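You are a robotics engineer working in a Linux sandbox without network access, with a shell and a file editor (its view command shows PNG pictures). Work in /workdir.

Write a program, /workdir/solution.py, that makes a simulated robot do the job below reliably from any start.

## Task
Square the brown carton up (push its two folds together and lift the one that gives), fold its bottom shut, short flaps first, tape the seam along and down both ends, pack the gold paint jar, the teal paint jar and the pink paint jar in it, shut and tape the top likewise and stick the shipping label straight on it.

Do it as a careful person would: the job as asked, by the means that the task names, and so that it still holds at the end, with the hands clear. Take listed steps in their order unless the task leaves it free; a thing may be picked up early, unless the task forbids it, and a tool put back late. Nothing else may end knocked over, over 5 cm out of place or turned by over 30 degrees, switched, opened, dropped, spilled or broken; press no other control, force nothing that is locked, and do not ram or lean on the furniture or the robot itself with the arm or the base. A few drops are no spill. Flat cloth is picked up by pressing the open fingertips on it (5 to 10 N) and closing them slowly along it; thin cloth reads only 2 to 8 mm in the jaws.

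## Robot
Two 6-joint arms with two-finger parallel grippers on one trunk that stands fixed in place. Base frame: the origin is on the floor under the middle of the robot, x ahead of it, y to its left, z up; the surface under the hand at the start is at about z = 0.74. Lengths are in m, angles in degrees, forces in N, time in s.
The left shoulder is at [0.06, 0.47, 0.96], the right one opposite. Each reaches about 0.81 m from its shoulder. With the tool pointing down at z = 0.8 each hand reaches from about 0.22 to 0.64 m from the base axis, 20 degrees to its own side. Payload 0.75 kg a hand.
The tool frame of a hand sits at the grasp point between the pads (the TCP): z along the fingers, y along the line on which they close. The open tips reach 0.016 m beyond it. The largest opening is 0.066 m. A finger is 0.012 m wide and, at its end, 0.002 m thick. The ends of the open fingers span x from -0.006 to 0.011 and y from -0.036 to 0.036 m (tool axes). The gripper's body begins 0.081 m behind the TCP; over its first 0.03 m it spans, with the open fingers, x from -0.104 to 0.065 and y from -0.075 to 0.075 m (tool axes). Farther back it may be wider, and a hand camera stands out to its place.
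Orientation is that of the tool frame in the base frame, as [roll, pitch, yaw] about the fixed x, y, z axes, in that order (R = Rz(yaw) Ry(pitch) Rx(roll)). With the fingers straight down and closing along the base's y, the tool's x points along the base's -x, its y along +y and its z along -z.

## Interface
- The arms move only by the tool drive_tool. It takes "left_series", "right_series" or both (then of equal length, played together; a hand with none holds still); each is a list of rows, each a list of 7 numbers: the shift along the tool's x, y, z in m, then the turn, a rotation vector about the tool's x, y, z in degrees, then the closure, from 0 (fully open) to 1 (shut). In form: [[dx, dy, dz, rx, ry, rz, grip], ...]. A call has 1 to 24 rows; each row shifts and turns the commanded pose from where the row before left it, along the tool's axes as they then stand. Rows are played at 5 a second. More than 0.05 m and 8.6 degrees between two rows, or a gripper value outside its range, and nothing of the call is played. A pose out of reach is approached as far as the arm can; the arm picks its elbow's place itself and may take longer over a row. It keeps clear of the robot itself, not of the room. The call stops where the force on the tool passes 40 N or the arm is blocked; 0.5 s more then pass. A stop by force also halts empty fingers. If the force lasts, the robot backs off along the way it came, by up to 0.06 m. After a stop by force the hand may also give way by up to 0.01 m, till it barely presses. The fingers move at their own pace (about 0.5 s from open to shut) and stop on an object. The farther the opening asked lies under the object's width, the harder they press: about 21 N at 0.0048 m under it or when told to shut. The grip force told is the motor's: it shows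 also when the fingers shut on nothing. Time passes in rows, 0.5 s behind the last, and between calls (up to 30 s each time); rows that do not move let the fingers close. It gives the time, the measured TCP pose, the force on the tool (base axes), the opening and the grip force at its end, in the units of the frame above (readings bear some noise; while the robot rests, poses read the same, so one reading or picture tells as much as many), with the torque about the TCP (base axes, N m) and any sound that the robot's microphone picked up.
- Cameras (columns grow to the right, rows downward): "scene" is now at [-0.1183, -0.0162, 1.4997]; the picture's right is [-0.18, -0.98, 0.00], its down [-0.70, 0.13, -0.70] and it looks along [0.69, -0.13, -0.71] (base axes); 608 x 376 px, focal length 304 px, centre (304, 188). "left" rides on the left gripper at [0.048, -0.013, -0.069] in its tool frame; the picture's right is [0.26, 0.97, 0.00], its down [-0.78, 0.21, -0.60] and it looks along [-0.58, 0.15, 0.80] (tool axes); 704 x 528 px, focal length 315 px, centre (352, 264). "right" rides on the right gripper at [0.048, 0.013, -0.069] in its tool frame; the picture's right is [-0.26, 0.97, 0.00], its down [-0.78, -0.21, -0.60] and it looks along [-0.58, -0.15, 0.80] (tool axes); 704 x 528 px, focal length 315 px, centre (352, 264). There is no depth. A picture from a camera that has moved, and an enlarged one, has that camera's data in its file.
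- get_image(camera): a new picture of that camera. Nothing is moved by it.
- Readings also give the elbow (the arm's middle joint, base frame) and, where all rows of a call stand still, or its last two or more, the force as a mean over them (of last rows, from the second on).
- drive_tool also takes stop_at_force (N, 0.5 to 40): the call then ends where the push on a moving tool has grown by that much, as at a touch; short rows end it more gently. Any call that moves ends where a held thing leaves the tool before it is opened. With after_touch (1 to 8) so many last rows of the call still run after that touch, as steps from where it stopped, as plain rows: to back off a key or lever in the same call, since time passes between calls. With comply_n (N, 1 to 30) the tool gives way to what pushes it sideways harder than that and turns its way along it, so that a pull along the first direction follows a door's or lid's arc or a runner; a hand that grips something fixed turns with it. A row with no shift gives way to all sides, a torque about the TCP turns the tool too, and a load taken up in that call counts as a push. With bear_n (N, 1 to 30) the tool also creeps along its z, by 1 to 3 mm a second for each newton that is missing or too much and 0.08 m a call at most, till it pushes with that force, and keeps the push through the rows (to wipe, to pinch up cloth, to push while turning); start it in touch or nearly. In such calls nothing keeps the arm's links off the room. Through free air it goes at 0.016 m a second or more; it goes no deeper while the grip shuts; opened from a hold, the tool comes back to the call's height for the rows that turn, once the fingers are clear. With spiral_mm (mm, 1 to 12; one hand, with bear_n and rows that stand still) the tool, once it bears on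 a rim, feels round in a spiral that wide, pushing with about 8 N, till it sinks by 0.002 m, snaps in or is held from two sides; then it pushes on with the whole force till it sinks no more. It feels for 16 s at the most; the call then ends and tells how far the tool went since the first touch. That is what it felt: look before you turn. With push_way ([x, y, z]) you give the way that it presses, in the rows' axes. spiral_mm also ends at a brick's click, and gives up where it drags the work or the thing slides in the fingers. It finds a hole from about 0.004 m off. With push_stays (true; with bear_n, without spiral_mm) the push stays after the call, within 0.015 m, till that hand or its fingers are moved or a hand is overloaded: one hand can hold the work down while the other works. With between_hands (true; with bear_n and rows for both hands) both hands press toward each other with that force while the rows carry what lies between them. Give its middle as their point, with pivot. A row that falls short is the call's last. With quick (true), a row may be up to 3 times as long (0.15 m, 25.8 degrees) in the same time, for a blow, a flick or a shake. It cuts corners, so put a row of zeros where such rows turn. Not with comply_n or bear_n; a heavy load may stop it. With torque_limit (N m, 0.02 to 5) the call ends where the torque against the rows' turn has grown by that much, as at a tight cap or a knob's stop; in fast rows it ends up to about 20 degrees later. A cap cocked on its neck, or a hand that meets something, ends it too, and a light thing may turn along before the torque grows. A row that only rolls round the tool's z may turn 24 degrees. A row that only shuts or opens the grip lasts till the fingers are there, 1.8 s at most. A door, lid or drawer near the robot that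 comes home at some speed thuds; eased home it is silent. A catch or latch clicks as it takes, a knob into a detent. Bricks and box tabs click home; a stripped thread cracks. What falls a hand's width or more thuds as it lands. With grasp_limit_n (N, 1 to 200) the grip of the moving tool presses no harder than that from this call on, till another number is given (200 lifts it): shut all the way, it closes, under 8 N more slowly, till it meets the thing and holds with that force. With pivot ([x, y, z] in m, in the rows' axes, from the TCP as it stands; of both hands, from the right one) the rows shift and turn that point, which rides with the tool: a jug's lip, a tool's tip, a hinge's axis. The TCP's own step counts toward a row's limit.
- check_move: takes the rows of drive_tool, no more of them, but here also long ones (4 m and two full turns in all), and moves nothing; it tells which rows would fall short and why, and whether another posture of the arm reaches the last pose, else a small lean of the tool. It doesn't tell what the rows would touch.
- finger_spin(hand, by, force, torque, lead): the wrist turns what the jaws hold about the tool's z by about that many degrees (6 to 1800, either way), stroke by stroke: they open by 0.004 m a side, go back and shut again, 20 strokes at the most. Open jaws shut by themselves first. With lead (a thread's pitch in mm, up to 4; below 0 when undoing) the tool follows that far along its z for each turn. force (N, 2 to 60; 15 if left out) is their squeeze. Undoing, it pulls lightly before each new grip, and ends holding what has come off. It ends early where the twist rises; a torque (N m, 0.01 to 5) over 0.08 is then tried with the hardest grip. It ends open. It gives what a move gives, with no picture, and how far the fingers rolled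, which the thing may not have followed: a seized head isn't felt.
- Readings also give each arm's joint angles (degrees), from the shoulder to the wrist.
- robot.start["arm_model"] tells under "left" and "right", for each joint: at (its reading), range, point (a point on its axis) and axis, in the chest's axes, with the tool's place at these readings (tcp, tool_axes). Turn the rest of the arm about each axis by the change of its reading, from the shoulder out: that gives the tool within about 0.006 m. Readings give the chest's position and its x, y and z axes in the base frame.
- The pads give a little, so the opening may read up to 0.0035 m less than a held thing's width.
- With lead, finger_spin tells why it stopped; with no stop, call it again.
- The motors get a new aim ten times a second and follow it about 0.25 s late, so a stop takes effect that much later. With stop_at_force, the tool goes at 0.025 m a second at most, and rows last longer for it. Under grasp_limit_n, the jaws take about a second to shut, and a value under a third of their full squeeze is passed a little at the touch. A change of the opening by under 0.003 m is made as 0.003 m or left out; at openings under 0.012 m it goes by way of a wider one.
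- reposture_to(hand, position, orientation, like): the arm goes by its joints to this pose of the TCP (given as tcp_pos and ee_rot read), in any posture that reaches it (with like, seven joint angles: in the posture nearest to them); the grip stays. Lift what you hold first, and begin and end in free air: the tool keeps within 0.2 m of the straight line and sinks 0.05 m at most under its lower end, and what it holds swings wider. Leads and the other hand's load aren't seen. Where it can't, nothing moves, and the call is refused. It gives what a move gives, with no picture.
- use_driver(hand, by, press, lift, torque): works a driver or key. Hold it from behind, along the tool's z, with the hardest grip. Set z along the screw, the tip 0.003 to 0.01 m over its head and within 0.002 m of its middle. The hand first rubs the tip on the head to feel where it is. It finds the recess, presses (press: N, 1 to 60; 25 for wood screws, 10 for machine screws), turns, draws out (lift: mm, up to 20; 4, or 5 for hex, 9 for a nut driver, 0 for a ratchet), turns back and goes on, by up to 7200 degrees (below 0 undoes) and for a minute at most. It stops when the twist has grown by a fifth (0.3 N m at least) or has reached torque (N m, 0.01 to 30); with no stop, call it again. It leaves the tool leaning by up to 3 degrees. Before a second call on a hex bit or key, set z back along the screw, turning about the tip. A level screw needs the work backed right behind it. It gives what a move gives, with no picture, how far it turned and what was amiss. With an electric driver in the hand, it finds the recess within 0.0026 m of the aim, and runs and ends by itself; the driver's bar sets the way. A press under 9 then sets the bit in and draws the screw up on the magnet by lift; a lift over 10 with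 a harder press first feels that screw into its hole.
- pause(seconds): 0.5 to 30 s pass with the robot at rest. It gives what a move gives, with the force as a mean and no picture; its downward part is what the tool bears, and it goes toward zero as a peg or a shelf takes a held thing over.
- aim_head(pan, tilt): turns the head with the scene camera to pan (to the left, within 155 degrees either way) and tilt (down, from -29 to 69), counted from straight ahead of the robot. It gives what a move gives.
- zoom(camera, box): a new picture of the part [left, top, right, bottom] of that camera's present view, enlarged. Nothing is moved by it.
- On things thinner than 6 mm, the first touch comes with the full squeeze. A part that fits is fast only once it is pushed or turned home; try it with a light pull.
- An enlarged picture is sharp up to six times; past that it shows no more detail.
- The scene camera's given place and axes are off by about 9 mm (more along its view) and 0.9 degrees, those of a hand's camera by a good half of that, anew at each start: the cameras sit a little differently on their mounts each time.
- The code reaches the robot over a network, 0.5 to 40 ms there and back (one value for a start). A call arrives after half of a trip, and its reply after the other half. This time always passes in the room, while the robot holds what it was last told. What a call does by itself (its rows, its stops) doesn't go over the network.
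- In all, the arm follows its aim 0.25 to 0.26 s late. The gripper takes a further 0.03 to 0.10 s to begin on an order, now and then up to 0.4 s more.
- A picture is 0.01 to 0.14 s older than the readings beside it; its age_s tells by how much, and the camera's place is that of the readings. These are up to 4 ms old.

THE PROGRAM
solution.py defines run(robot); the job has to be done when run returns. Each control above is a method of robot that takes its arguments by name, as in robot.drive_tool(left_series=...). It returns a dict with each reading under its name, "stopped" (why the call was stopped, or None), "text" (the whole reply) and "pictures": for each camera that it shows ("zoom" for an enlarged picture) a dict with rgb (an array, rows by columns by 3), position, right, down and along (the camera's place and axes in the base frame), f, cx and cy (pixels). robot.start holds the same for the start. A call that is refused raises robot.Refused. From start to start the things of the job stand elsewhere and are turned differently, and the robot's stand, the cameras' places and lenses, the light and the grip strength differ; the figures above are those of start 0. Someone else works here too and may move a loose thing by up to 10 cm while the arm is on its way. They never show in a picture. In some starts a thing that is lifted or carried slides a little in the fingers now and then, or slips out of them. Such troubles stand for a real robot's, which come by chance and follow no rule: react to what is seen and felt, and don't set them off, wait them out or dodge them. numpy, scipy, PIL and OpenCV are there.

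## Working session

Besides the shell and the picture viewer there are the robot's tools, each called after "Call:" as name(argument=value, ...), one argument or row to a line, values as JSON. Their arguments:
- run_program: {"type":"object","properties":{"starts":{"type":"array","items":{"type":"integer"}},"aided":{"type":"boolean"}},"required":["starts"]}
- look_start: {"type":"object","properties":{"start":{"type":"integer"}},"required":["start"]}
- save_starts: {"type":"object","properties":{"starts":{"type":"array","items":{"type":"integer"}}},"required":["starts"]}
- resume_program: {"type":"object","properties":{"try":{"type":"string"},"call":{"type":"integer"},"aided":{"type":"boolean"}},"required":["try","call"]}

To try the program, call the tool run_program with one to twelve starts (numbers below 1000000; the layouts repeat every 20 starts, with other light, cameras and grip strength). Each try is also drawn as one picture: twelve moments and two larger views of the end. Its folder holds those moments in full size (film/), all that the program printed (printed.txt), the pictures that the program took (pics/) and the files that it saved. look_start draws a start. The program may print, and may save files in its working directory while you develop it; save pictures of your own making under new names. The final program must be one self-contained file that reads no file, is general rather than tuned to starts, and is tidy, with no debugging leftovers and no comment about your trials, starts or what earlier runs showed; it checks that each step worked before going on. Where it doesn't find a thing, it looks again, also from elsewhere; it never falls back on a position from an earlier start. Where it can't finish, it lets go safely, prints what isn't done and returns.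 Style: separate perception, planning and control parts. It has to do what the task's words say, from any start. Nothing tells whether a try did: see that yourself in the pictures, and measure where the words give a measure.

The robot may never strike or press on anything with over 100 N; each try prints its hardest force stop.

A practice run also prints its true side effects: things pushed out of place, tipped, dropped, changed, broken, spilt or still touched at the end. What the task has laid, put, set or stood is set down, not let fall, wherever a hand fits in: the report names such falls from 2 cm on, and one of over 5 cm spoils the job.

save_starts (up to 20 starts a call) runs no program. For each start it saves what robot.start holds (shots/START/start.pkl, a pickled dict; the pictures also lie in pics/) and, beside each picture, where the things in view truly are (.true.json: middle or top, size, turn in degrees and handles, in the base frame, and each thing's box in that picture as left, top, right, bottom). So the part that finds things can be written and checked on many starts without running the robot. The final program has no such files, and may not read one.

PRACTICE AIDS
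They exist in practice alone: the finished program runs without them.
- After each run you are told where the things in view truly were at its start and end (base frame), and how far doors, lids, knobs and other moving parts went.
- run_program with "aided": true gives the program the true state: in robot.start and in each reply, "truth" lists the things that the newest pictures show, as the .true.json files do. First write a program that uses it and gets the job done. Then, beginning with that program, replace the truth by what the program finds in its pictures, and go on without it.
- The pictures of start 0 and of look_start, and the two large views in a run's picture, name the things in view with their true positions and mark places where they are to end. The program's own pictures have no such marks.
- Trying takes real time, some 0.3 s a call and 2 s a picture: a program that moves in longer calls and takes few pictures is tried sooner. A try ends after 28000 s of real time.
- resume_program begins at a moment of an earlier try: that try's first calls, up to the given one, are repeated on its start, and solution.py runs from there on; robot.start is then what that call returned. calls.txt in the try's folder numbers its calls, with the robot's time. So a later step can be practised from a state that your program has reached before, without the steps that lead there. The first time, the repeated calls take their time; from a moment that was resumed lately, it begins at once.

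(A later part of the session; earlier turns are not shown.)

```bash
cd /workdir; sed -n 55,115p src/c_percept.py; cat src/e_control.py
```

```text
        """From 0 to 1 for each pixel."""
        hue, tolerance, *ranges = COLOURS[name]
        match = ramp(tolerance - np.abs(wrap(self.hsv[0] - hue)), 4)
        for channel, (low, high) in zip(self.hsv[1:], ranges):
            match = match * ramp(np.minimum(channel - low, high - channel), 0.1)
        return np.float32(match)

    def mask(self, shape):
        mask = np.zeros(self.picture["rgb"].shape[:2], np.uint8)
        for part in shape:
            corners = np.int32(np.clip(self.pixels(part), -9000, 9000) * 16)
            cv2.fillConvexPoly(mask, cv2.convexHull(corners), 1, cv2.LINE_8, 4)
        return mask

    def at(self, image, points, outside=0.0):
        """The values of an image of this view at points of the room."""
        return sample(image, self.pixels(points), outside)

    def evidence(self, name):
        """1 where a thing of that colour is, -1 where it is not, 0 where an arm may hide it."""
        return (2 * self.colour(name) - 1) * (1 - self.colour("dark"))


def sample(image, pixels, outside=0.0):
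    return ndimage.map_coordinates(image, [pixels[..., 1], pixels[..., 0]], order=1, cval=outside)


def covered(view, evidence, shape):
    mask = view.mask(shape)
    return cv2.mean(evidence, mask)[0] * cv2.countNonZero(mask)


def climb(score, guess, steps, halvings=5):
    """Pattern search for the numbers with the highest score."""
    best, steps = vec(*guess), vec(*steps)
    top = score(best)
    ways = list(np.eye(len(best)))
    ways += [a + sign * b for k, a in enumerate(ways) for b in ways[:k] for sign in (1, -1)]
    for _ in range(halvings + 1):
        for _ in range(12):
            before = top
            for way in ways:
                for sign in (1, -1):
                    while (tried := score(best + sign * way * steps)) > top:
                        best, top = best + sign * way * steps, tried
            if top == before:
                break
        steps = steps / 2
    return best, top


def filled(view, name, shape):
    """The share of a shape's unhidden part that has the colour."""
    mask = view.mask(shape)
    return cv2.mean(view.colour(name), mask)[0] / max(1e-3, cv2.mean(1 - view.colour("dark") * (1 - view.colour(name)), mask)[0])


# ----- the scene camera's mount and colours -----------------------------------------------------------

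def plate_edges():
    """Points on the rear and side edges of the robot's own base plate, and the ways out from them."""
# =====================================================================================================
# Control
# =====================================================================================================

OPEN, SHUT = 0.0, 1.0
MOST_ROWS = 24
EASING = (0.015, 0.006, 0.002)
FEELING_STEP = 0.0022
WIDTHS = {"jar": (0.036, 0.056), "tape gun": (0.017, 0.03), "carton": (0.0012, 0.012)}


class Trouble(Exception):
    """A step did not work."""


def closure(opening):
    return 1 - opening / FULL_OPENING


def both(way):
    return {hand: way(hand) for hand in HANDS}


class Arm:
    """Turns wanted poses into rows. Each joint is led by its friction and its sag, so that it gets there."""

    def __init__(self, hand, pose, joints):
        self.hand, self.grip, self.trim, self.holds, self.parked = hand, OPEN, np.zeros(6), None, False
        self.restart(pose, joints)

    def restart(self, pose, joints):
        self.want = self.sent = pose
        self.joints, self.way = joints_near(self.hand, pose, joints), np.zeros(6)

    def led(self):
        """What to ask for so that the tool comes to rest at the wanted pose."""
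        out = norm((self.want @ (0, 0, -0.1) - shoulder(self.hand))[:2])
        friction = vec(0.14, 0.12 + 2.1 * out, 0.46, 0.18, 0.25, 0.2)
        sag = vec(0, 3.35 * out - 0.27, 0.42, 0, 0, 0)
        return tool_at(self.hand, self.joints + self.way * friction - sag - self.trim)

    def row_to(self, pose, grip):
        joints = joints_near(self.hand, pose, self.joints)
        self.way = np.clip(self.way + wrap(joints - self.joints) / 0.15, -1, 1)
        self.want, self.joints, self.grip, self.parked = pose, joints, grip, False
        self.holds = self.holds if grip == SHUT else None
        step = self.sent.inverse() @ self.led()
        shift, rotation = step.p, turn_of(step.R)
        share = min(1, 0.049 / max(norm(shift), 1e-9), 8.5 / max(norm(rotation), 1e-9))
        self.sent = self.sent @ Pose(share * shift, turn(share * rotation))
        return [float(x) for x in (*(share * shift), *(share * rotation), grip)]

    def learn_trim(self, measured):
        joints = joints_near(self.hand, measured, self.joints)
        self.trim = np.clip(self.trim + 0.55 * wrap(joints - self.joints), -2.5, 2.5)
        self.joints = joints


class Arms:
    """Moves the hands through poses in the base frame."""

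    def __init__(self, robot):
        self.robot, self.reading, self.sounds = robot, robot.start, []
        self.arms = both(lambda hand: Arm(hand, self.pose(hand), self.joints(hand)))

    def call(self, name, **arguments):
        self.reading = getattr(self.robot, name)(**arguments)
        for line in self.reading["text"].splitlines():
            if line.startswith("heard:"):
                self.sounds += line[6:].replace(",", " ").split()

    def pose(self, hand):
        R = Rotation.from_euler("xyz", self.reading[hand + "_ee_rot"], degrees=True).as_matrix()
        return Pose(self.reading[hand + "_tcp_pos"], R)

    def joints(self, hand):
        return np.delete(self.reading[hand + "_joint angles"], 2)

    def tip(self, hand):
        return self.pose(hand) @ FINGERTIP

    def want(self, hand):
        return self.arms[hand].want

    def lag(self, hand):
        """What the hand is short of the wanted place; it grows with the push on what the hand touches."""
        return self.want(hand).p - self.pose(hand).p

    def force(self, hand):
        return vec(*self.reading[hand + "_ft_force"])

    def opening(self, hand):
        return self.reading[hand + "_width"]

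    def hold(self, hand, thing):
        """Checks that the thing is in the shut hand, now and after each call till the hand is opened."""
        least, most = WIDTHS[thing]
        self.arms[hand].holds = thing if least < self.opening(hand) < most else None
        if not self.holds(hand):
            raise Trouble(f"the {thing} is not in the hand")

    def holds(self, hand):
        return self.arms[hand].holds

    def relax(self):
        """Takes the pressure off whatever the hands touch."""
        busy = [hand for hand in HANDS if hand not in self.parked()]
        if busy:
            self.move(**{hand: self.pose(hand).shifted(0, 0, 0.002) for hand in busy})

    def play(self, rows, **arguments):
        """Plays rows of a pose and a closure for each hand that moves; a call that ends early is taken up again."""
        breaks = 0
        while rows:
            series = {hand + "_series": [self.arms[hand].row_to(*row[hand]) for row in rows[:MOST_ROWS]] for hand in rows[0]}
            self.call("drive_tool", **series, **arguments)
            stopped, short = self.reading["stopped"], re.search("out of reach.*", self.reading["text"])
            for hand, arm in self.arms.items():
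                if stopped or (short and hand in rows[0]):
                    arm.restart(self.pose(hand), self.joints(hand))
                    arm.sent = arm.led() if short else arm.sent
                arm.joints = joints_near(hand, arm.want, self.joints(hand))
                if arm.holds:
                    self.hold(hand, arm.holds)
            if stopped and "left the tool" not in stopped:
                raise Trouble("a hand met something")
            breaks += bool(short)
            if breaks > 3:
                raise Trouble("a hand could not reach its place")
            row = re.search(r"row (\d+)", stopped or (short[0] if short else ""))
            rows = rows[min(int(row[1]), max(len(rows) - 1, 1)) if row else MOST_ROWS:]

    def move(self, step=0.03, swing=6.0, **arguments):
        """left, right: a pose, a closure, a pair of them or a list of such entries; both lists are played together."""
        paths = {hand: arguments.pop(hand) for hand in HANDS if hand in arguments}
        paths = {hand: path if isinstance(path, list) else [path] for hand, path in paths.items()}
        now = {hand: (self.want(hand), self.arms[hand].grip) for hand in paths}
        rows, last = [], max(map(len, paths.values())) - 1
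        for index in range(last + 1):
            goal, count, size = {}, 1, 0
            for hand, path in paths.items():
                entry, (pose, grip) = path[min(index, len(path) - 1)], now[hand]
                goal[hand] = entry if isinstance(entry, tuple) else (entry, grip) if isinstance(entry, Pose) else (pose, entry)
                way = pose.inverse() @ goal[hand][0]
                shift, angle = norm(way.p), norm(turn_of(way.R))
                needed = max(shift / step, angle / swing, wrist_travel(hand, pose, goal[hand][0]) / 9)
                count, size = max(count, int(np.ceil(needed - 1e-6))), max(size, shift + 0.003 * angle)
            shares = [(k + 1) / count for k in range(count)]
            if index == last:
                shares[-1:] = [1 - left / size for left in EASING if left < 0.7 * size / count] + [1]
            rows += [{hand: (now[hand][0].toward(pose, share), grip) for hand, (pose, grip) in goal.items()}
                     for share in shares]
            now = goal
        self.play(rows, **arguments)

    def glide(self, pace=1.0, **ways):
        """left, right: lists of joints, between which each joint turns evenly."""
        rows, now = [], {hand: self.arms[hand].joints for hand in ways}
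        for leg in zip(*ways.values()):
            goal = dict(zip(ways, leg))
            count = max(rows_between(hand, now[hand], goal[hand], pace) for hand in ways)
            shares = [(k + 1) / count for k in range(count)]
            rows += [{hand: (tool_at(hand, now[hand] + share * (goal[hand] - now[hand])), self.arms[hand].grip)
                      for hand in ways} for share in shares]
            now = goal
        self.play(rows)

    def park(self, *hands):
        """Takes the hands up and out to the sides, and there brings the robot's own aim into step with ours."""
        hands = hands or HANDS
        for hand in hands:
            self.arms[hand].trim = np.zeros(6)
        self.glide(**{hand: way_out(hand, self.arms[hand].joints) for hand in hands})
        for hand in hands:
            pose, joints = self.want(hand), self.arms[hand].joints
            self.call("reposture_to", hand=hand, position=pose.p.tolist(), like=np.insert(joints, 2, 0).tolist(),
                      orientation=Rotation.from_matrix(pose.R).as_euler("xyz", degrees=True).tolist())
            self.arms[hand].restart(pose, joints)
            self.arms[hand].parked = True

    def parked(self):
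        return [hand for hand in HANDS if self.arms[hand].parked]

    def approach(self, grip, **paths):
        """From the sides to the first pose of each path, in a posture from which the rest can be played."""
        for hand in paths:
            self.arms[hand].grip = grip[hand] if isinstance(grip, dict) else grip
        self.glide(**{hand: way_in(hand, path) for hand, path in paths.items()})

    def settle(self, *hands):
        """In free air: takes out most of what is left between the wanted and the read pose."""
        off = [hand for hand in hands if norm(self.lag(hand)) > 0.004]
        for hand in off:
            self.arms[hand].learn_trim(self.pose(hand))
        if off:
            self.move(**{hand: self.want(hand) for hand in off})

    def feel(self, reach, together=False, **ways):
        """Moves each hand on along its way till it is held back; if together, all go on till all are.

        A stretched arm shows the touch by its lag and a folded one by the force, which has less friction in it upward.
        """
        least = dict.fromkeys(ways, np.inf)
        for _ in range(int(reach / FEELING_STEP) + 1):
            least = {hand: min(least[hand], self.lag(hand) @ way) for hand, way in ways.items()}
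            free = [hand for hand, way in ways.items()
                    if self.lag(hand) @ way < max(least[hand], -0.001) + 0.0038 and -self.force(hand) @ way < 25 - 10 * abs(way[2])]
            if not free:
                return
            self.move(**{hand: self.want(hand).shifted(FEELING_STEP * ways[hand]) for hand in (ways if together else free)})
        raise Trouble("a hand felt nothing where it should")
```

```bash
cd /workdir; cat src/d_plan.py
```

```text
# =====================================================================================================
# Planning
# =====================================================================================================

DOWN = axes(-UP, y=(0, 1, 0))
FINGERTIP = vec(0.002, 0, 0.016)


def aimed(azimuth, tilt):
    """Fingers down, and tilted to point toward the azimuth."""
    return rz(azimuth) @ ry(-tilt) @ DOWN


def tip_at(point, R):
    """The tool's pose that puts the middle of the fingertips at the point."""
    return Pose(np.asarray(point) - R @ FINGERTIP, R)


def bearing(hand, point):
    return atan(*(point - shoulder(hand))[1::-1])


def stretch(hand, pose):
    return norm(pose @ (0, 0, -HAND) - shoulder(hand))


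def eased(hand, pose, limit=0.58):
    """The pose, leant about the fingertips toward the shoulder as far as the arm's reach needs it."""
    tip = pose @ FINGERTIP
    axis = unit(np.cross(-pose.R[:, 2], shoulder(hand) - tip))
    leant = (tip_at(tip, turn(degrees * axis) @ pose.R) for degrees in range(0, 46, 3))
    return min(leant, key=lambda each: max(stretch(hand, each), limit))


# ----- where the hands go at the carton ---------------------------------------------------------------

# A hand's tilt at a fold, and whether its long camera stalk points away from the robot (1) or toward it (-1).
OPENING_STANCES = {"left": (36, -1), "right": (33, 1)}
LEANING_SKEW, HELD_SKEW, HANGING_SKEW, OVERBENT_SKEW = 37.0, 15.0, 28.0, -63.0


def at_fold(floor, hand, y, z, stance):
    """The shut fingers beside the lying carton, their thin edge along its fold."""
    tilt, facing = stance
    return floor @ tip_at((0, y, z), axes((0, -SIDE[hand] * sin(tilt), -cos(tilt)), x=(-facing, 0, 0)))


def fold_y(hand):
    return LENGTH / 2 if hand == "left" else -LENGTH / 2 - WIDTH


def beside_fold(floor, hand, gap, z, stances=OPENING_STANCES):
    return at_fold(floor, hand, fold_y(hand) + SIDE[hand] * gap, z, stances[hand])


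def on_arc(floor, angle, push=0.0, inward=0.0, z=0.007):
    """The right hand in the fold that rises."""
    radius = WIDTH - inward
    return at_fold(floor, "right", -LENGTH / 2 - 0.002 - radius * cos(angle) + push, z + radius * sin(angle),
                   OPENING_STANCES["right"])


def raising(floor, angle, along, z=0.0):
    """The left hand in its fold, which it lifts along the wall's slope."""
    point = LENGTH / 2 + 0.0015 - along * cos(angle) + 0.002 * sin(angle), z + along * sin(angle)
    return at_fold(floor, "left", *point, (np.interp(along, (0, 0.015, 0.035, 0.06), (36, 42, 50, 58)), -1))


def pinch(carton, hand, out, back=0.0, tilt=None, slant=0.0, aside=0.0, deep=0.02):
    """The grip on the edge of a short flap that is bent out. The hand tilts outward and slants along the edge."""
    s, tilt = SIDE[hand], out if tilt is None else tilt
    edge = carton.hinge("short", hand) @ Pose((0, 0, 0), rx(-out)) @ Pose((s * aside, 0, FLAP), rx(out - tilt))
    z = vec(-s * sin(slant), 0, -cos(slant))
    return edge @ Pose((deep - back) * z, axes(z, y=(0, s, 0)))


def by_short_flap(carton, hand, out, back=0.0, tilt=None):
    """The grip by which the standing carton is carried."""
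    return pinch(carton, hand, out, back, tilt, slant=0 if hand == "left" else -18)


def shoving(lying, by, up=0.0):
    """The open jaws against the edge of the lying carton's upper flap."""
    edge = lying.pose @ (0, WIDTH / 2 * cos(lying.skew) - 0.018, DEPTH / 2 + FLAP + 0.012 - by)
    return tip_at(edge + up * UP, aimed(lying.heading, 8))


def shoved(lying, by):
    return lying.but(x=lying.x + by * cos(lying.heading), y=lying.y + by * sin(lying.heading))


def standing_up(lying, standing):
    """The left hand's ways to the lying carton's near flap and round with it. Its grip takes out some skew."""
    def grip(carton, out, back=0.0):
        return pinch(carton, "left", out, back, slant=44, aside=0.027, deep=0.028)

    cartons = turning(lying.but(skew=min(lying.skew, HELD_SKEW)), standing)
    outward = 0.008 * lying.hinge("short", "left").R[:, 1] * lying.is_tube
    return ([Pose(grip(lying, 0, back).p + outward + up * UP, grip(cartons[0], 0).R) for back, up in ((0.075, 0.01), (0.06, 0), (0, 0))],
            [grip(carton, 1.5 * k).shifted(0, 0, up) for k, (carton, up) in
             enumerate(zip(cartons, (0.01, 0.025, 0.03, 0.03, 0.03, 0.03, 0.022)))])


def turning(first, last, count=6):
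    return [first.toward(last, k / count) for k in range(count + 1)]


PUSHING_GAP = 0.045


def astride(carton, hand, y, z, lean=0.0):
    """The open jaws astride a short wall and its flap; the hand's cameras stay above the long flaps."""
    return carton.hinge("short", hand) @ tip_at((-0.018, y, z), rx(-lean) @ axes((-sin(12), 0, -cos(12)), x=(1, 0, 0)))


def push_short(carton, hand, angle, up=0.0, lean=23.0):
    """The outer finger's pad on a short flap that is folded in by the angle. The pad keeps the walls from giving way."""
    pad = rx(angle) @ (0, CARD / 2, 0.05)
    return astride(carton, hand, pad[1] - PUSHING_GAP / 2 * cos(lean), pad[2] + PUSHING_GAP / 2 * sin(lean) + up, lean)


HOLD_AT, HOLDING_GAP = -0.045, 0.048


def on_seam(carton, across, z):
    """The left hand over the seam, its jaws across it."""
    rim = carton.rim
    R = eased("left", tip_at(rim @ (HOLD_AT, 0, -0.013), aimed(rim.yaw - 22, 30)), 0.575).R
    return tip_at(rim @ (HOLD_AT, across, z), R)


def push_long(carton, hand, angle, up=0.0):
    """The outer finger's pad on a long flap that is folded in by the angle; the inner finger stays above both flaps."""
    hinge = carton.hinge("long", hand)
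    if hand == "left":
        R, along, gap = turn(-30 * hinge.R[:, 0]) @ on_seam(carton, 0, 0).R, HOLD_AT + 0.01, FULL_OPENING
    else:
        R, along, gap = hinge.R @ rz(28) @ axes((0, -sin(41), -cos(41)), x=(1, 0, 0)), -HOLD_AT - 0.04, HOLDING_GAP
    pad = hinge @ (rx(angle) @ (along, CARD / 2, np.interp(angle, (0, 50), (0.057, 0.052))) + up * UP)
    return tip_at(pad - np.sign(R[:, 1] @ hinge.R[:, 1]) * R[:, 1] * gap / 2, R)


def beside_seam(carton, along, across, z):
    """The left hand on its flap, leaning out of the tape gun's way."""
    return carton.rim @ tip_at((along, across, z), rx(-45) @ aimed(0, 10))


HUG_LIFT = 0.028


def hug(carton, hand, slope, gap, lift=0.0):
    """The fingertips on a short wall, for the quarter turn from upside down to lying; half way they slope so far down."""
    out, down = vec(-SIDE[hand], 0, 0), unit((0, -1, 1))
    R = axes(down * sin(slope) - out * cos(slope), x=down + out)
    return (carton.pose @ Pose(out * (LENGTH / 2 + CARD + gap) - R @ (-0.006, 0, 0.016), R)).shifted(0, 0, lift)


# ----- the jars ---------------------------------------------------------------------------------------

JAR_GRIP = 0.061
# Where each jar is let down and where it ends, along and across the seam, and the hand's azimuth and tilt.
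BERTHS = (((0, 0.036), (-0.002, 0.053), 0, 15), ((0, -0.036), (-0.002, -0.053), 180, 15), ((0.024, 0), (0.006, 0), 180, 8))


def jar_grip(foot, azimuth, tilt, up=0.0):
    return Pose(foot + (JAR_GRIP + up) * UP, aimed(azimuth, tilt))


def tilt_for(hand, *feet):
    """The least tilt with which the hand reaches jars at these places."""
    return min(range(0, 46, 5), key=lambda tilt: max(
        0.575, *(stretch(hand, jar_grip(foot, bearing(hand, foot), tilt, up)) for foot in feet for up in (0, 0.09))))


def in_berth(carton, berth, spot, up):
    floor = carton.pose @ (*spot, 0)
    return jar_grip(vec(*floor[:2], TABLE + CARD), carton.heading + berth[2], berth[3], up)


# ----- the tape gun -----------------------------------------------------------------------------------

def gun_pickup(gun, askew=16):
    """The ways down to the handle, up with the gun on its nose, and round till its roll faces the work.

    The hand keeps askew to the arm by that much, so that the wrist is never straight.
    """
    grip = gun @ TAKING_GRIP.p
    yaw = max(gun.yaw, bearing("right", grip) + askew)

    def at(pitch, swing=0.0, up=0.0, lag=0.0):
        nose = rz(yaw + swing) @ ry(pitch) @ (vec(0.012, 0.0315, -GUN_AXIS_HEIGHT) - TAKING_GRIP.p)
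        return Pose((*grip[:2], TABLE - nose[2] + up), rz(yaw + swing) @ ry(lag) @ TAKING_GRIP.R)

    return ([at(0, up=0.065), at(0)], [at(pitch, pitch / 2) for pitch in (10, 20, 30, 34)],
            [at(pitch, swing, up, pitch - 26) for pitch, swing, up in
             ((50, 35, 0.05), (65, 70, 0.1), (65, 100, 0.14), (65, 130, 0.14))])


def roller_at(carton, along, z, lean, across=0.0):
    """The gun's frame with the roller over the seam; the handle leans toward the robot."""
    return carton.rim @ Pose((along, across, z), ry(-lean) @ np.column_stack([(0, 0, -1), (1, 0, 0), (0, -1, 0)]))


TAPE_ROUTE = ((0.17, 0.03, -10), (0.15, -0.025, -25), (0.11, -0.025, -25), (0.1, 0.035, 8), (0.1, 0.01, 8),
              (-0.095, 0.01, 8), (-0.138, 0.025, 50), (-0.135, -0.015, 68), (-0.12, -0.045, 66), (-0.16, 0.06, 15))


# ----- the label --------------------------------------------------------------------------------------

def label_grip(label, tilt, along=0.0, up=0.0, back=0.0, azimuth=0.0):
    """The jaws above and below the label's near end."""
    R = rz(azimuth) @ ry(tilt) @ axes((1, 0, 0), y=UP)
    return label @ Pose(vec(LABEL_PINCH + along, 0, up) - R @ (FINGERTIP + (0, 0, back)), R)


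def label_place(carton):
    """On the left half of the top, lying along the seam."""
    return carton.rim @ Pose((0, 0.031, 0.002))


def on_label(label, along, across, z):
    return label @ tip_at((along, across, z), rz(135) @ aimed(0, 25))


# ----- room to move -----------------------------------------------------------------------------------

# Balls (x, y, z, radius) that fill a hand, in its tool frame, and the tape gun, in its own.
HAND_BALLS = np.array([(0, 0.057, -0.092, 0.02), (0, -0.057, -0.092, 0.02), (0, 0.025, -0.098, 0.028),
                       (0, -0.025, -0.098, 0.028), (-0.082, 0, -0.108, 0.03), (-0.045, 0, -0.11, 0.026),
                       (-0.03, 0.04, -0.1, 0.022), (-0.03, -0.04, -0.1, 0.022),
                       (0.052, 0.013, -0.072, 0.014), (0.052, -0.013, -0.072, 0.014), (0, 0, -0.14, 0.035),
                       (0, 0, -0.2, 0.045), (0.002, 0, -0.045, 0.022), (0.002, 0, -0.015, 0.012), (0.002, 0, 0.01, 0.004)])
GUN_BALLS = np.array([(-0.108 + 0.028 * cos(a), 0.06 + 0.028 * sin(a), 0, 0.031) for a in range(0, 360, 60)]
                     + [(x, 0.033, 0, 0.019) for x in (-0.18, -0.23, -0.275)] + [(0, 0, z, 0.015) for z in (-0.015, 0.015)])


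def balls_at(pose, balls):
    return np.column_stack([pose @ balls[:, :3], balls[:, 3]])


def arm_balls(hand, pose, joints):
    """The hand and the forearm."""
    wrist = pose @ (0, 0, -HAND)
    elbow = shoulder(hand) + rz(-SIDE[hand] * joints[0]) @ ry(joints[1] + ELBOW_OFFSET) @ UP * UPPER_ARM
    forearm = [(*(wrist + share * (elbow - wrist)), 0.035) for share in (0.25, 0.5)]
    return np.vstack([balls_at(pose, HAND_BALLS), forearm])


def carton_balls(carton):
    corners = carton.shape[:, [0, 1, 4, 5]]
    points = np.concatenate([corners, (corners + corners[:, [2, 3, 0, 1]]) / 2]).reshape(-1, 3)
    return np.column_stack([points, np.zeros(len(points))])


def shortfall(have, comfortable):
    return np.maximum(0.0, 1 - have / comfortable) ** 2


class Room:
    """What stands about on the table, as columns, and how hard it makes a move."""

    CELL, CORNER, CELLS = 0.008, vec(0.0, -0.9, TABLE), (110, 230, 40)

    def __init__(self, shape, table_edge):
        self.table_edge = table_edge
        heights = np.zeros(self.CELLS[:2], np.float32)
        for part in sorted(shape, key=lambda part: part[:, 2].max()):
            corners = np.int32((part[:, 1::-1] - self.CORNER[1::-1]) / self.CELL * 16)
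            cv2.fillConvexPoly(heights, cv2.convexHull(corners), part[:, 2].max() - TABLE, cv2.LINE_8, 4)
        solid = np.arange(self.CELLS[2]) * self.CELL < heights[..., None]
        self.distance = (ndimage.distance_transform_edt(~solid) - ndimage.distance_transform_edt(solid)) * self.CELL

    def gap(self, balls, plate_factor=1.0):
        """The least gap to anything; that to the robot's own base plate counts with a factor."""
        things = ndimage.map_coordinates(self.distance, ((balls[:, :3] - self.CORNER) / self.CELL).T, order=1, mode="nearest")
        beyond = balls[:, [0, 2]] - (PLATE_FRONT, PLATE_TOP)
        plate = np.linalg.norm(np.maximum(beyond, 0), axis=1) + np.minimum(beyond.max(1), 0)
        return np.minimum(things - balls[:, 3], plate_factor * (plate - balls[:, 3])).min()

    def carton_strain(self, *cartons):
        """About 1 where the carton touches something or comes near to falling off the table."""
        return max(shortfall(self.gap(carton_balls(carton), 0.5), 0.018) + shortfall(carton.x - self.table_edge - 0.065, 0.025)
                   for carton in cartons)

    def strain(self, hand, poses, grip=None, comfortable=0.025):
        """About 1 where the arm, going through the poses, touches something or is at the end of its reach or a joint."""
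        options = postures(hand, poses)
        balls = [arm_balls(hand, pose, joints) for pose, joints in zip(poses, options[0])]
        balls += [balls_at(pose @ grip.inverse(), GUN_BALLS) for pose in poses if grip is not None]
        return (shortfall(self.gap(np.vstack(balls), 2), comfortable)
                + shortfall(0.602 - max(stretch(hand, pose) for pose in poses), 0.025)
                + shortfall(max(map(joint_spare, options)), 12) + shortfall(least_bend(options[0]), 15))

    def both(self, way):
        return sum(self.strain(hand, way(hand)) for hand in HANDS)


def easiest(strain, usual, steps):
    """The numbers near the usual ones with the least strain."""
    def score(x):
        return -strain(x) - 0.004 * np.sum(((x - usual) / steps) ** 2)

    best, top = climb(score, usual, steps, 2)
    if top > -0.15:
        return best
    scattered = usual + steps * np.random.default_rng(0).uniform(-3.5, 3.5, (60 * len(usual), len(usual)))
    fits = [(best, top)] + [climb(score, start, steps, 2) for start in sorted(scattered, key=score)[-2:]]
    return max(fits, key=lambda result: result[1])[0]


# ----- the ways to and from the work ------------------------------------------------------------------

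CLEAR_HEIGHT = 1.03
PARKED = vec(-45, -20, 85)


def raised(hand, joints):
    """The joints that hold the hand as these do, but above everything on the table."""
    pose = tool_at(hand, joints)
    balls = balls_at(pose, HAND_BALLS)
    pose = pose.shifted(0, 0, max(0.0, CLEAR_HEIGHT - (balls[:, 2] - balls[:, 3]).min()))
    wrist = pose @ (0, 0, -HAND) - shoulder(hand)
    excess = norm(wrist[:2]) - np.sqrt(0.575 ** 2 - wrist[2] ** 2)
    pose = pose.shifted(-unit(wrist * (1, 1, 0)) * max(0.0, excess))
    return np.clip(joints_near(hand, pose, joints), JOINT_RANGE[:, 0] + 3, JOINT_RANGE[:, 1] - 3)


def lookout(hand):
    """From here the hand's camera overlooks its half of the table."""
    return Pose((0.28, 0.25 * SIDE[hand], 1.12), DOWN)


def way_out(hand, joints):
    """Up, and out to the side, where the arm hides nothing."""
    up = raised(hand, joints)
    return [up, np.r_[PARKED, up[3:]]]


def rows_between(hand, first, last, pace):
    """How many rows it takes to turn the joints evenly from the first to the last."""
    poses = [tool_at(hand, first + k / 8 * (last - first)) for k in range(9)]
    steps = [before.inverse() @ after for before, after in zip(poses, poses[1:])]
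    return int(max(np.abs(last - first).max() / 9, *(8 * max(norm(s.p) / 0.042, norm(turn_of(s.R)) / 7.5) for s in steps)) / pace) + 1


def posture_for(hand, path):
    """Joints for the first pose from which the path can be played, with the forearm twisted little if that will do."""
    return max(postures(hand, between(path)), key=lambda joints: min(joint_spare(joints), 20) - abs(joints[0, 3]) / 30)[0]


def way_in(hand, path):
    """From the side to the first pose of a path."""
    joints = posture_for(hand, path)
    return way_out(hand, joints)[::-1] + [joints]


# ----- the places at which the work is done -----------------------------------------------------------

def plan_parking(room, bare, foot):
    """The nearest spot out of the work's way for a jar; bare tells how much of a spot's ground is bare table."""
    spots = [vec(x, y, TABLE) for x in np.arange(room.table_edge + 0.06, 0.5, 0.02) for y in np.arange(0.3, 0.8, 0.02)]
    free = [spot for spot in spots if room.gap(np.array([(*spot[:2], TABLE + 0.03, 0)])) > 0.075 and bare(spot) > 0.9]
    return min(free, key=lambda spot: norm(spot - foot) + abs(spot[0] - 0.36), default=None)


def reaching_strain(room, lying):
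    way = standing_up(lying, lying)[0]
    return room.carton_strain(lying) + room.strain("left", way + [way[1].toward(way[2], 0.6)])


def plan_shove(room, lying):
    """How far the lying carton is pushed away from the robot for the hand to get at it, and the strain with that."""
    strains = {by: reaching_strain(room, shoved(lying, by)) + 0.1 * (by > 0) + by for by in (0, 0.02, 0.035, 0.05)}
    return min(strains.items(), key=lambda item: item[1])


def opening_strain(room, flat, along):
    floor = flat.floor @ Pose((along, 0, 0))
    ways = {"left": [beside_fold(floor, "left", 0.018, 0), raising(floor, 80, 0.035), raising(floor, 115, 0.06)],
            "right": [beside_fold(floor, "right", 0.018, 0), on_arc(floor, 60), on_arc(floor, 115)]}
    return (room.carton_strain(flat, flat.skewed(-26.0)) + room.both(ways.get) + shortfall(0.045 - abs(along), 0.035)
            + plan_shove(room, flat.skewed(LEANING_SKEW))[1])


def plan_opening(room, flat):
    """Where the flat carton is opened, which is where it lies if that will do, and how far along the folds."""
    along = easiest(lambda x: opening_strain(room, flat, x[0]), vec(0), vec(0.01))[0]
    here = opening_strain(room, flat, along)
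    if here < 0.25:
        return flat, along
    usual = vec(np.clip(flat.x, 0.38, 0.43), max(flat.y, -0.19), -5, 0)
    best = easiest(lambda x: opening_strain(room, flat.at(x), x[3]), usual, vec(0.02, 0.04, 8, 0.015))
    return (flat, along) if here < opening_strain(room, flat.at(best), best[3]) + 0.1 else (flat.at(best), best[3])


def sliding_strain(room, flat, goal, stances, along):
    floors = [carton.floor @ Pose((along, 0, 0)) for carton in (flat, goal)]
    return shortfall(0.1 - abs(along), 0.04) + room.both(
        lambda hand: [beside_fold(floor, hand, 0.016, 0, stances) for floor in floors])


def plan_sliding(room, flat, goal):
    """The two hands' stances, and their place along the folds."""
    def plan(x, facing):
        return {"left": (x[0], facing), "right": (x[1], 1)}, x[2]

    plans = [plan(easiest(lambda x: sliding_strain(room, flat, goal, *plan(x, facing)), vec(22, 22, 0), vec(5, 5, 0.02)), facing)
             for facing in (1, -1)]
    return min(plans, key=lambda each: round(sliding_strain(room, flat, goal, *each), 1))


def carrying_strain(room, carton):
    return room.both(lambda hand: [by_short_flap(carton, hand, 10, 0.045)])


def standing_strain(room, lying, standing):
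    return (room.carton_strain(*turning(lying, standing, 3)[1:]) + room.strain("left", standing_up(lying, standing)[1])
            + carrying_strain(room, standing) + (0 if lying.is_tube else packing_strain(room, standing)))


def plan_standing(room, lying):
    """Where the lying carton is stood up."""
    standing = lying.but(roll=STANDING, skew=HANGING_SKEW if lying.is_tube else 0.0)
    usual = vec(0.36, -0.02, 25) if lying.is_tube else vec(0.37, 0.03, 10)
    return standing.at(easiest(lambda x: standing_strain(room, lying, standing.at(x)), usual, vec(0.015, 0.03, 6)))


def plan_overbending(room, carton, skew):
    """Where the carton is bent to that skew."""
    bent = carton.but(skew=skew)
    return bent.at(easiest(lambda x: room.carton_strain(bent.at(x)) + carrying_strain(room, bent.at(x)),
                           vec(0.37, -0.05, 25 + skew / 2), vec(0.015, 0.03, 6)))


def taping_strain(room, carton):
    shut = carton.but(flaps=FLAPS_SHUT)
    left = [push_long(carton, "left", -18, 0.045), push_long(carton, "left", 66), on_seam(shut, 0, -0.013),
            beside_seam(shut, 0, 0.05, 0)]
    right = [push_long(carton, "right", -18, 0.045), push_long(carton, "right", 58)]
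    return (room.carton_strain(carton) + room.strain("left", left) + room.strain("right", right)
            + room.strain("right", [roller_at(shut, *point) @ SWUNG_GRIP for point in TAPE_ROUTE], SWUNG_GRIP)
            + carrying_strain(room, carton)
            + room.both(lambda hand: [push_short(carton, hand, -15, 0.04), push_short(carton, hand, 115)])
            + room.both(lambda hand: [astride(carton, hand, -0.015, z) for z in (0.055, -0.025)]))


def hug_strain(room, first, last, slopes):
    way = turning(first, last, 4)
    return room.carton_strain(*way) + sum(
        room.strain(hand, [hug(step, hand, slope, gap, lift) for step, gap, lift in
                           zip(way, (0.035, 0, 0, 0, 0.035), (0, HUG_LIFT, HUG_LIFT, HUG_LIFT, 0))])
        for hand, slope in zip(HANDS, slopes))


def lying_after(taped):
    """The carton with its taped end up, told from its open end."""
    return taped.but(roll=UPSIDE_DOWN, flaps=FLAPS_OPEN, other_flaps=FLAPS_SHUT)


def plan_taping(room, carton):
    """Where the standing carton is shut and taped."""
    def strain(x):
        tipping = room.both(lambda hand: [hug(lying_after(carton.at(x)), hand, 42, 0.035)])
        return taping_strain(room, carton.at(x)) + (tipping if carton.is_tube else 0)

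    return carton.at(easiest(strain, vec(0.385, -0.11, 52), vec(0.015, 0.03, 5)))


def packing_strain(room, carton):
    return sum(room.strain("left", [in_berth(carton, berth, berth[0], 0.19), in_berth(carton, berth, berth[1], 0)])
               for berth in BERTHS)


def plan_jar_azimuth(room, carton, berth, foot):
    """The hand's azimuth at the jar, from which it gets to the berth within its joints' range."""
    def strain(azimuth):
        way = [jar_grip(foot, azimuth, berth[3], up) for up in (0, 0.19)] + [in_berth(carton, berth, berth[0], 0.19)]
        return room.strain("left", between(way, 0.1, 30)) + 0.05 * (wrap(azimuth - carton.heading - berth[2]) / 180) ** 2

    return min(range(-180, 180, 15), key=strain)


def plan_hug(room, carton):
    """Where the upside-down carton is laid on its side, and the two hands' slopes for it."""
    lying = carton.but(roll=LYING)

    def strain(x):
        return hug_strain(room, carton, lying.at(x), x[3:]) + reaching_strain(room, lying.at(x))

    best = max((easiest(strain, vec(0.4, -0.03, 10, slope, 42), vec(0.015, 0.04, 8, 3, 3)) for slope in (32, 48)),
               key=lambda x: -strain(x))
    return lying.at(best), dict(zip(HANDS, best[3:]))


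def label_route(label, tilt, azimuth):
    return [label_grip(label, tilt, back=0.04, azimuth=azimuth), label_grip(label, tilt, azimuth=azimuth),
            label_grip(label, tilt, -0.06, 0.04, azimuth=azimuth)]


def plan_label(room, label):
    """The hand's tilt and azimuth for taking the label."""
    return easiest(lambda x: room.strain("left", label_route(label, *x), comfortable=0.015), vec(15, 0), vec(3, 4))
```

```bash
cd /workdir; sed -n 1,330p src/f_job.py
```

```text
# =====================================================================================================
# The job
# =====================================================================================================

ATTEMPTS = 3


def seen(thing, name):
    if thing is None:
        raise Trouble(f"the {name} is not to be seen")
    return thing


def require(condition, complaint):
    if not condition:
        raise Trouble(complaint)


class Job:
    """Each step begins and ends with the arms parked, looks before it acts and checks what came of it."""

    def __init__(self, robot):
        self.arms, self.eyes = Arms(robot), Eyes(robot)
        self.carton = Carton(0.35, -0.1, roll=LYING, skew=FLAT_SKEW)
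        self.jars, self.packed = {}, []
        self.gun = self.gun_home = self.jar_home = self.label = self.overview = self.bend = None
        self.furniture, self.table_edge = [], 0.0

    def steps(self):
        return [("look over the table", self.survey),
                *((f"move the {colour} jar aside", self.clear_jar, colour) for colour in JARS),
                ("open the carton", self.open_carton),
                ("stand the carton up", self.stand_up),
                ("square the carton", self.set_square),
                ("fold the bottom's short flaps", self.fold_shorts),
                ("shut and tape the bottom", self.shut_and_tape),
                ("tip the carton on its side", self.tip_over),
                ("stand the carton on its bottom", self.stand_up),
                *((f"pack the {colour} jar", self.pack_jar, colour) for colour in JARS),
                ("set the carton for taping", self.set_square),
                ("fold the top's short flaps", self.fold_shorts),
                ("shut and tape the top", self.shut_and_tape),
                ("stick the label on", self.stick_label),
                ("leave the tape gun in its place", self.tidy_gun)]

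    # ----- looking ------------------------------------------------------------------------------------

    def room(self, *more):
        jars = [part for colour, jar in self.jars.items() if colour not in self.packed for part in placed(jar, JAR)]
        shape = self.furniture + placed(self.label, FEEDER) + placed(self.gun or self.gun_home, GUN) + jars + list(more)
        return Room(shape, self.table_edge)

    def find(self, name, finder, radius, near):
        """Looks with the head and, if that won't do, with each hand that has nothing else to do."""
        found = self.eyes.find(finder, radius, near)
        for hand in self.arms.parked():
            if found is None:
                self.arms.approach(OPEN, **{hand: [lookout(hand)]})
                found = finder(self.eyes.from_hand(hand))
                self.arms.park(hand)
        return seen(found, name)

    def see_carton(self, *others):
        """Finds the carton, in the state that it should be in or with one of these changes."""
        states = dict.fromkeys([self.carton, *(self.carton.but(**changes) for changes in others)])
        self.carton = self.find("carton", lambda view: find_carton(view, *states), 0.27, self.carton.p)
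        return self.carton

    def glimpse_carton(self):
        """With the hands over it."""
        view = self.eyes.close_up(self.carton.p, 0.27)
        return fit_carton(view, view.evidence("brown"), self.carton)[0]

    def carton_stayed(self):
        now = self.glimpse_carton()
        require(norm(now.p - self.carton.p) < 0.015 and abs(now.heading - self.carton.heading) < 6, "the carton was moved")

    def see_jar(self, colour):
        near = self.jars[colour].p if colour in self.jars else None
        self.jars[colour] = self.find(f"{colour} jar", lambda view: find_jar(view, colour), 0.16, near)
        return self.jars[colour].p

    def see_gun(self):
        self.gun = self.find("tape gun", find_gun, 0.25, self.gun and self.gun.p)
        return self.gun

    def see_grip(self):
        tool = self.arms.pose("right")
        view = self.eyes.close_up(tool @ SWUNG_GRIP.inverse() @ (-0.1, 0.03, 0), 0.17)
        return seen(find_grip(view, tool), "tape gun in the hand")

    def see_label(self):
        self.label = self.find("label", lambda view: find_label(view, FEEDER_TOP), 0.14, self.label and self.label.p)
        return self.label

    def survey(self):
        self.arms.park()
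        ahead = self.eyes.calibrate()
        self.overview = self.eyes.wide(30, 55)
        self.table_edge = find_table_edge(ahead)
        leaflet = find_leaflet(ahead)
        self.furniture = cloths(self.overview) + (placed(leaflet, LEAFLET_BULK) if leaflet else [])
        for colour in JARS:
            if (jar := find_jar(ahead, colour)) is not None:
                self.jars[colour] = jar
        self.label, self.gun = find_label(ahead, FEEDER_TOP), find_gun(ahead)
        self.see_label()
        self.gun_home = self.see_gun()

    # ----- the jars -----------------------------------------------------------------------------------

    def take_jar(self, colour, grip, later):
        """Takes the jar by its lid; grip gives the hand's pose for a jar's foot and a height above it."""
        arms, foot = self.arms, self.jars[colour].p
        arms.approach(OPEN, left=[grip(foot, 0.1), grip(foot, 0), *later])
        arms.move(left=grip(foot, 0.04))
        arms.settle("left")
        jar = find_jar(self.eyes.from_hand("left"), colour, foot)
        require(jar is not None and norm(jar.p - foot) < 0.025, "the jar was moved")
        foot = foot + 0.7 * (jar.p - foot)
        arms.move(left=[grip(foot, 0.03), grip(foot, 0), SHUT, SHUT], step=0.015)
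        arms.hold("left", "jar")
        self.jar_home = grip(foot, 0)
        return foot

    def clear_jar(self, colour):
        foot = self.see_jar(colour)
        if foot[1] > 0.3:
            return
        spot = seen(plan_parking(self.room(), lambda point: bare_table(self.overview, point), foot), "free place for a jar")
        tilt = tilt_for("left", foot, spot)

        def grip(place, up):
            return jar_grip(place, bearing("left", place), tilt, up)

        foot = self.take_jar(colour, grip, [grip(spot, 0)])
        self.arms.move(left=[grip(foot, 0.085), grip(spot, 0.085)])
        self.jars[colour] = Pose(spot)
        self.set_jar_down(grip(spot, 0))
        self.arms.park("left")

    def set_jar_down(self, grip):
        self.arms.move(left=grip.shifted(0, 0, 0.02))
        self.arms.move(left=[grip.shifted(0, 0, -0.003), OPEN, OPEN, grip.shifted(0, 0, 0.05)], step=0.01)

    def pack_jar(self, colour):
        carton, foot, berth = self.see_carton(), self.see_jar(colour), BERTHS[len(self.packed)]
        require(norm((foot - carton.p)[:2]) > 0.09, "the jar is in the carton, but not in its place")
        entry, end = berth[:2]
        azimuth = plan_jar_azimuth(self.room(), carton, berth, foot)

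        def grip(place, up):
            return jar_grip(place, azimuth, berth[3], up)

        way = [grip(foot, 0.19), in_berth(carton, berth, entry, 0.19)]
        self.take_jar(colour, grip, way)
        self.arms.move(left=way)
        self.arms.settle("left")
        self.carton_stayed()
        self.arms.move(left=in_berth(carton, berth, entry, 0.035), step=0.02)
        self.arms.move(left=[in_berth(carton, berth, spot, 0.011) for spot in (entry, end)], step=0.006)
        self.arms.move(left=[in_berth(carton, berth, end, -0.002), closure(0.058)], step=0.004)
        self.arms.move(left=[in_berth(carton, berth, spot, up) for spot, up in ((end, 0.036), (entry, 0.056), (entry, 0.16))],
                       step=0.015)
        require(lies_in(self.eyes.from_hand("left"), colour, carton), "the jar is not in the carton")
        self.packed.append(colour)
        self.arms.park("left")

    # ----- squaring the carton up ---------------------------------------------------------------------

    def clamp_folds(self, floor, stances):
        """Puts the shut fingers against both folds. Gives, for each hand, the carton's floor as that hand feels it."""
        arms = self.arms

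        def beside(z, floors):
            return both(lambda hand: beside_fold(floors[hand], hand, 0.018, z[hand] if isinstance(z, dict) else z, stances))

        floors = both(lambda hand: floor)
        arms.approach(SHUT, **both(lambda hand: [beside(z, floors)[hand] for z in (0.07, 0)]))
        self.carton_stayed()
        arms.move(**beside(0.022, floors))
        arms.settle(*HANDS)
        arms.move(**beside(0.012, floors))
        arms.feel(0.035, left=-UP, right=-UP)
        floors = both(lambda hand: floor.shifted(0, 0, arms.tip(hand)[2] - TABLE))
        require(all(abs(each.p[2] - TABLE) < 0.018 for each in floors.values()), "a hand came down on something")
        arms.move(**beside({"left": 0.0005, "right": 0.0065}, floors), step=0.005)
        arms.feel(0.04, together=True, **both(lambda hand: -SIDE[hand] * floor.R[:, 1]))
        return both(lambda hand: floors[hand] @ Pose(
            (0, (floor.inverse() @ arms.tip(hand))[1] - fold_y(hand) - SIDE[hand] * 0.0013, 0)))

    def slide_flat(self, room, flat, goal):
        stances, along = plan_sliding(room, flat, goal)
        self.clamp_folds(flat.floor @ Pose((along, 0, 0)), stances)
        held = both(lambda hand: flat.floor.inverse() @ self.arms.want(hand).shifted(0, 0, 0.001))
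        self.carton = goal
        self.arms.move(**both(lambda hand: [step.floor @ held[hand] for step in turning(flat, goal)]), step=0.012, swing=3)
        self.arms.move(**both(lambda hand: [goal.floor @ held[hand].shifted(0, SIDE[hand] * 0.02, up) for up in (0, 0.04)]))
        self.arms.park()
        require(norm(self.see_carton().p - goal.p) < 0.03, "the carton did not slide along")

    def prise(self, floor, height, force):
        """Pushes the right fold at that height and lifts it. Gives the height and the push with which it gave, or None."""
        arms, z, push = self.arms, height, 0.01

        def span():
            return norm(arms.tip("left") - arms.tip("right"))

        for _ in range(4):
            arms.move(right=[on_arc(floor, 0, y, z=z + up) for y, up in ((-0.012, 0.004), (-0.012, 0), (0.006, 0))], step=0.005)
            miss = (floor.inverse() @ arms.tip("right"))[2] - height
            if abs(miss) < 0.0005:
                break
            z -= 0.7 * miss
        while True:
            arms.move(right=on_arc(floor, 0, push, z=z + 0.015), step=0.004)
            missing = force + arms.force("right") @ floor.R[:, 1]
            if missing < 2 or push > 0.04:
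                break
            push += np.clip(missing / 2000, 0.002, 0.006)
        flat = span()
        arms.move(right=[on_arc(floor, 14, push - 0.001, z=z), on_arc(floor, 23, push - 0.006, z=z)], step=0.008)
        if flat - span() > 0.003:
            return z, push
        arms.move(right=[on_arc(floor, 14, push - 0.006, z=z), on_arc(floor, 4, 0.004, z=z)], step=0.008)
        return None

    def open_carton(self):
        """Slides the flat carton to where both hands get at it, pushes its folds together and bends it past square."""
        arms, room = self.arms, self.room()
        if self.see_carton({"skew": FLAT_SKEW}).skew < 50:
            return
        goal, along = plan_opening(room, self.carton)
        if goal is not self.carton:
            self.slide_flat(room, self.carton, goal)
        flat = self.carton
        floors = self.clamp_folds(flat.floor @ Pose((along, 0, 0)), OPENING_STANCES)
        arms.move(left=beside_fold(floors["left"], "left", 0, -0.0005))
        tries = (self.prise(floors["right"], height, force) for height, force in
                 ((0.007, 22), (0.0083, 22), (0.0058, 22), (0.0075, 28), (0.009, 28), (0.006, 28)))
        z, push = seen(next(filter(None, tries), None), "fold that gives")

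        def right(*points):
            return [on_arc(floors["right"], *point, z=z) for point in points]

        def left(*points):
            return [raising(floors["left"], *point) for point in points]

        arms.move(right=right((32, push / 2), (45, 0.007), (58, 0.005, 0.002), (66, 0.003, 0.003), (80, 0.002, 0.003)), step=0.008)
        arms.move(left=left((80, 0.015), (80, 0.035), (80, 0.06)), step=0.006)
        arms.move(left=left((92, 0.06), (104, 0.06), (115, 0.06), (104, 0.045), (92, 0.02), (80, 0)),
                  right=right(*((angle, 0.002, 0.004) for angle in (92, 104, 115, 104, 92, 80))), step=0.008)
        arms.move(right=right((66, 0.002, 0.003), (58, 0, 0.002), (50, -0.004), (50, -0.03)), step=0.008)
        arms.move(left=beside_fold(floors["left"], "left", 0.025, 0.02))
        arms.park()
        self.carton = flat.skewed(LEANING_SKEW)
        require(abs(self.see_carton().skew) < 50, "the carton fell flat again")

    def shove(self, lying, by):
        arms, hand = self.arms, "left" if lying.y > 0 else "right"
        way = [shoving(lying, *point) for point in ((-0.02, 0.05), (-0.02,), (by,), (by - 0.02,), (by - 0.02, 0.05))]
        arms.approach(OPEN, **{hand: way})
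        self.carton_stayed()
        self.carton = shoved(lying, by)
        arms.move(**{hand: way}, step=0.012)
        arms.park(hand)
        return self.see_carton()

    def stand_up(self):
        arms, room, lying = self.arms, self.room(), self.see_carton({"roll": LYING})
        if lying.roll == STANDING:
            return
        by, _ = plan_shove(room, lying)
        lying = self.shove(lying, by) if by else lying
        standing = plan_standing(room, lying)
        way_to, way_round = standing_up(lying, standing)
        arms.approach(OPEN, left=way_to + way_round)
        arms.move(left=way_to[1])
        arms.settle("left")
        self.carton_stayed()
        arms.move(left=[way_to[2], SHUT, SHUT, *way_round[:2]], step=0.01, swing=5)
        arms.hold("left", "carton")
        self.carton = standing
        arms.move(left=way_round[2:], step=0.012, swing=5)
        arms.feel(0.05, left=-UP)
        arms.move(left=[OPEN, OPEN, arms.want("left").shifted(0, 0, 0.055)], step=0.012)
        arms.park("left")
        require(self.see_carton({"roll": LYING}).roll == STANDING, "the carton does not stand")

    def set_square(self):
        """Holds the standing carton by its short flaps, bends out what skew it has and carries it to where it is taped."""
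        arms, carton, room = self.arms, self.see_carton(), self.room()
        goal = plan_taping(room, carton.but(skew=0.0) if carton.may_shear else carton)
        way = turning(carton, goal, 4)
        if carton.may_shear and abs(carton.skew) > 4:
            self.bend = OVERBENT_SKEW if self.bend is None else self.bend - carton.skew / 1.35
            overbent = plan_overbending(room, carton, self.bend)
            way = turning(carton, overbent) + turning(overbent, goal)

        def held(hand):
            return [by_short_flap(step, hand, 10).shifted(0, 0, 0.004) for step in way] + [by_short_flap(goal, hand, 7)]

        arms.approach(OPEN, **both(lambda hand: [by_short_flap(carton, hand, 7, 0.06, 10), *held(hand)]))
        arms.move(**both(lambda hand: by_short_flap(carton, hand, 7, 0.045, 10)))
        arms.settle(*HANDS)
        self.carton_stayed()
        arms.move(**both(lambda hand: [by_short_flap(carton, hand, 7, 0, 10), SHUT, SHUT]), step=0.01)
        for hand in HANDS:
            arms.hold(hand, "carton")
        arms.move(**both(held), step=0.012, swing=4)
        arms.move(**both(lambda hand: [OPEN, OPEN, by_short_flap(goal, hand, 7, 0.06, 10)]), step=0.012)
        arms.park()
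        self.carton = goal
        require(abs(self.see_carton().skew) < 5.5, "the carton is not square")

    def tip_over(self):
        """A quarter turn between three fingertips, two of the left hand and the shut ones of the right."""
        arms, first = self.arms, self.see_carton({"roll": UPSIDE_DOWN})
        if first.roll == LYING:
            return
        last, slopes = plan_hug(self.room(), first)
        gaps = both(lambda hand: 0.0)

        def hugging(*points):
            return both(lambda hand: [hug(carton, hand, slopes[hand], gaps[hand] + gap, lift) for carton, gap, lift in points])

        way = [(step, -0.004, HUG_LIFT) for step in turning(first, last)]
        arms.approach({"left": OPEN, "right": SHUT}, **hugging((first, 0.04, 0.08), *way))
        arms.move(**hugging((first, 0.04, 0), (first, 0.018, 0)))
        arms.settle(*HANDS)
```

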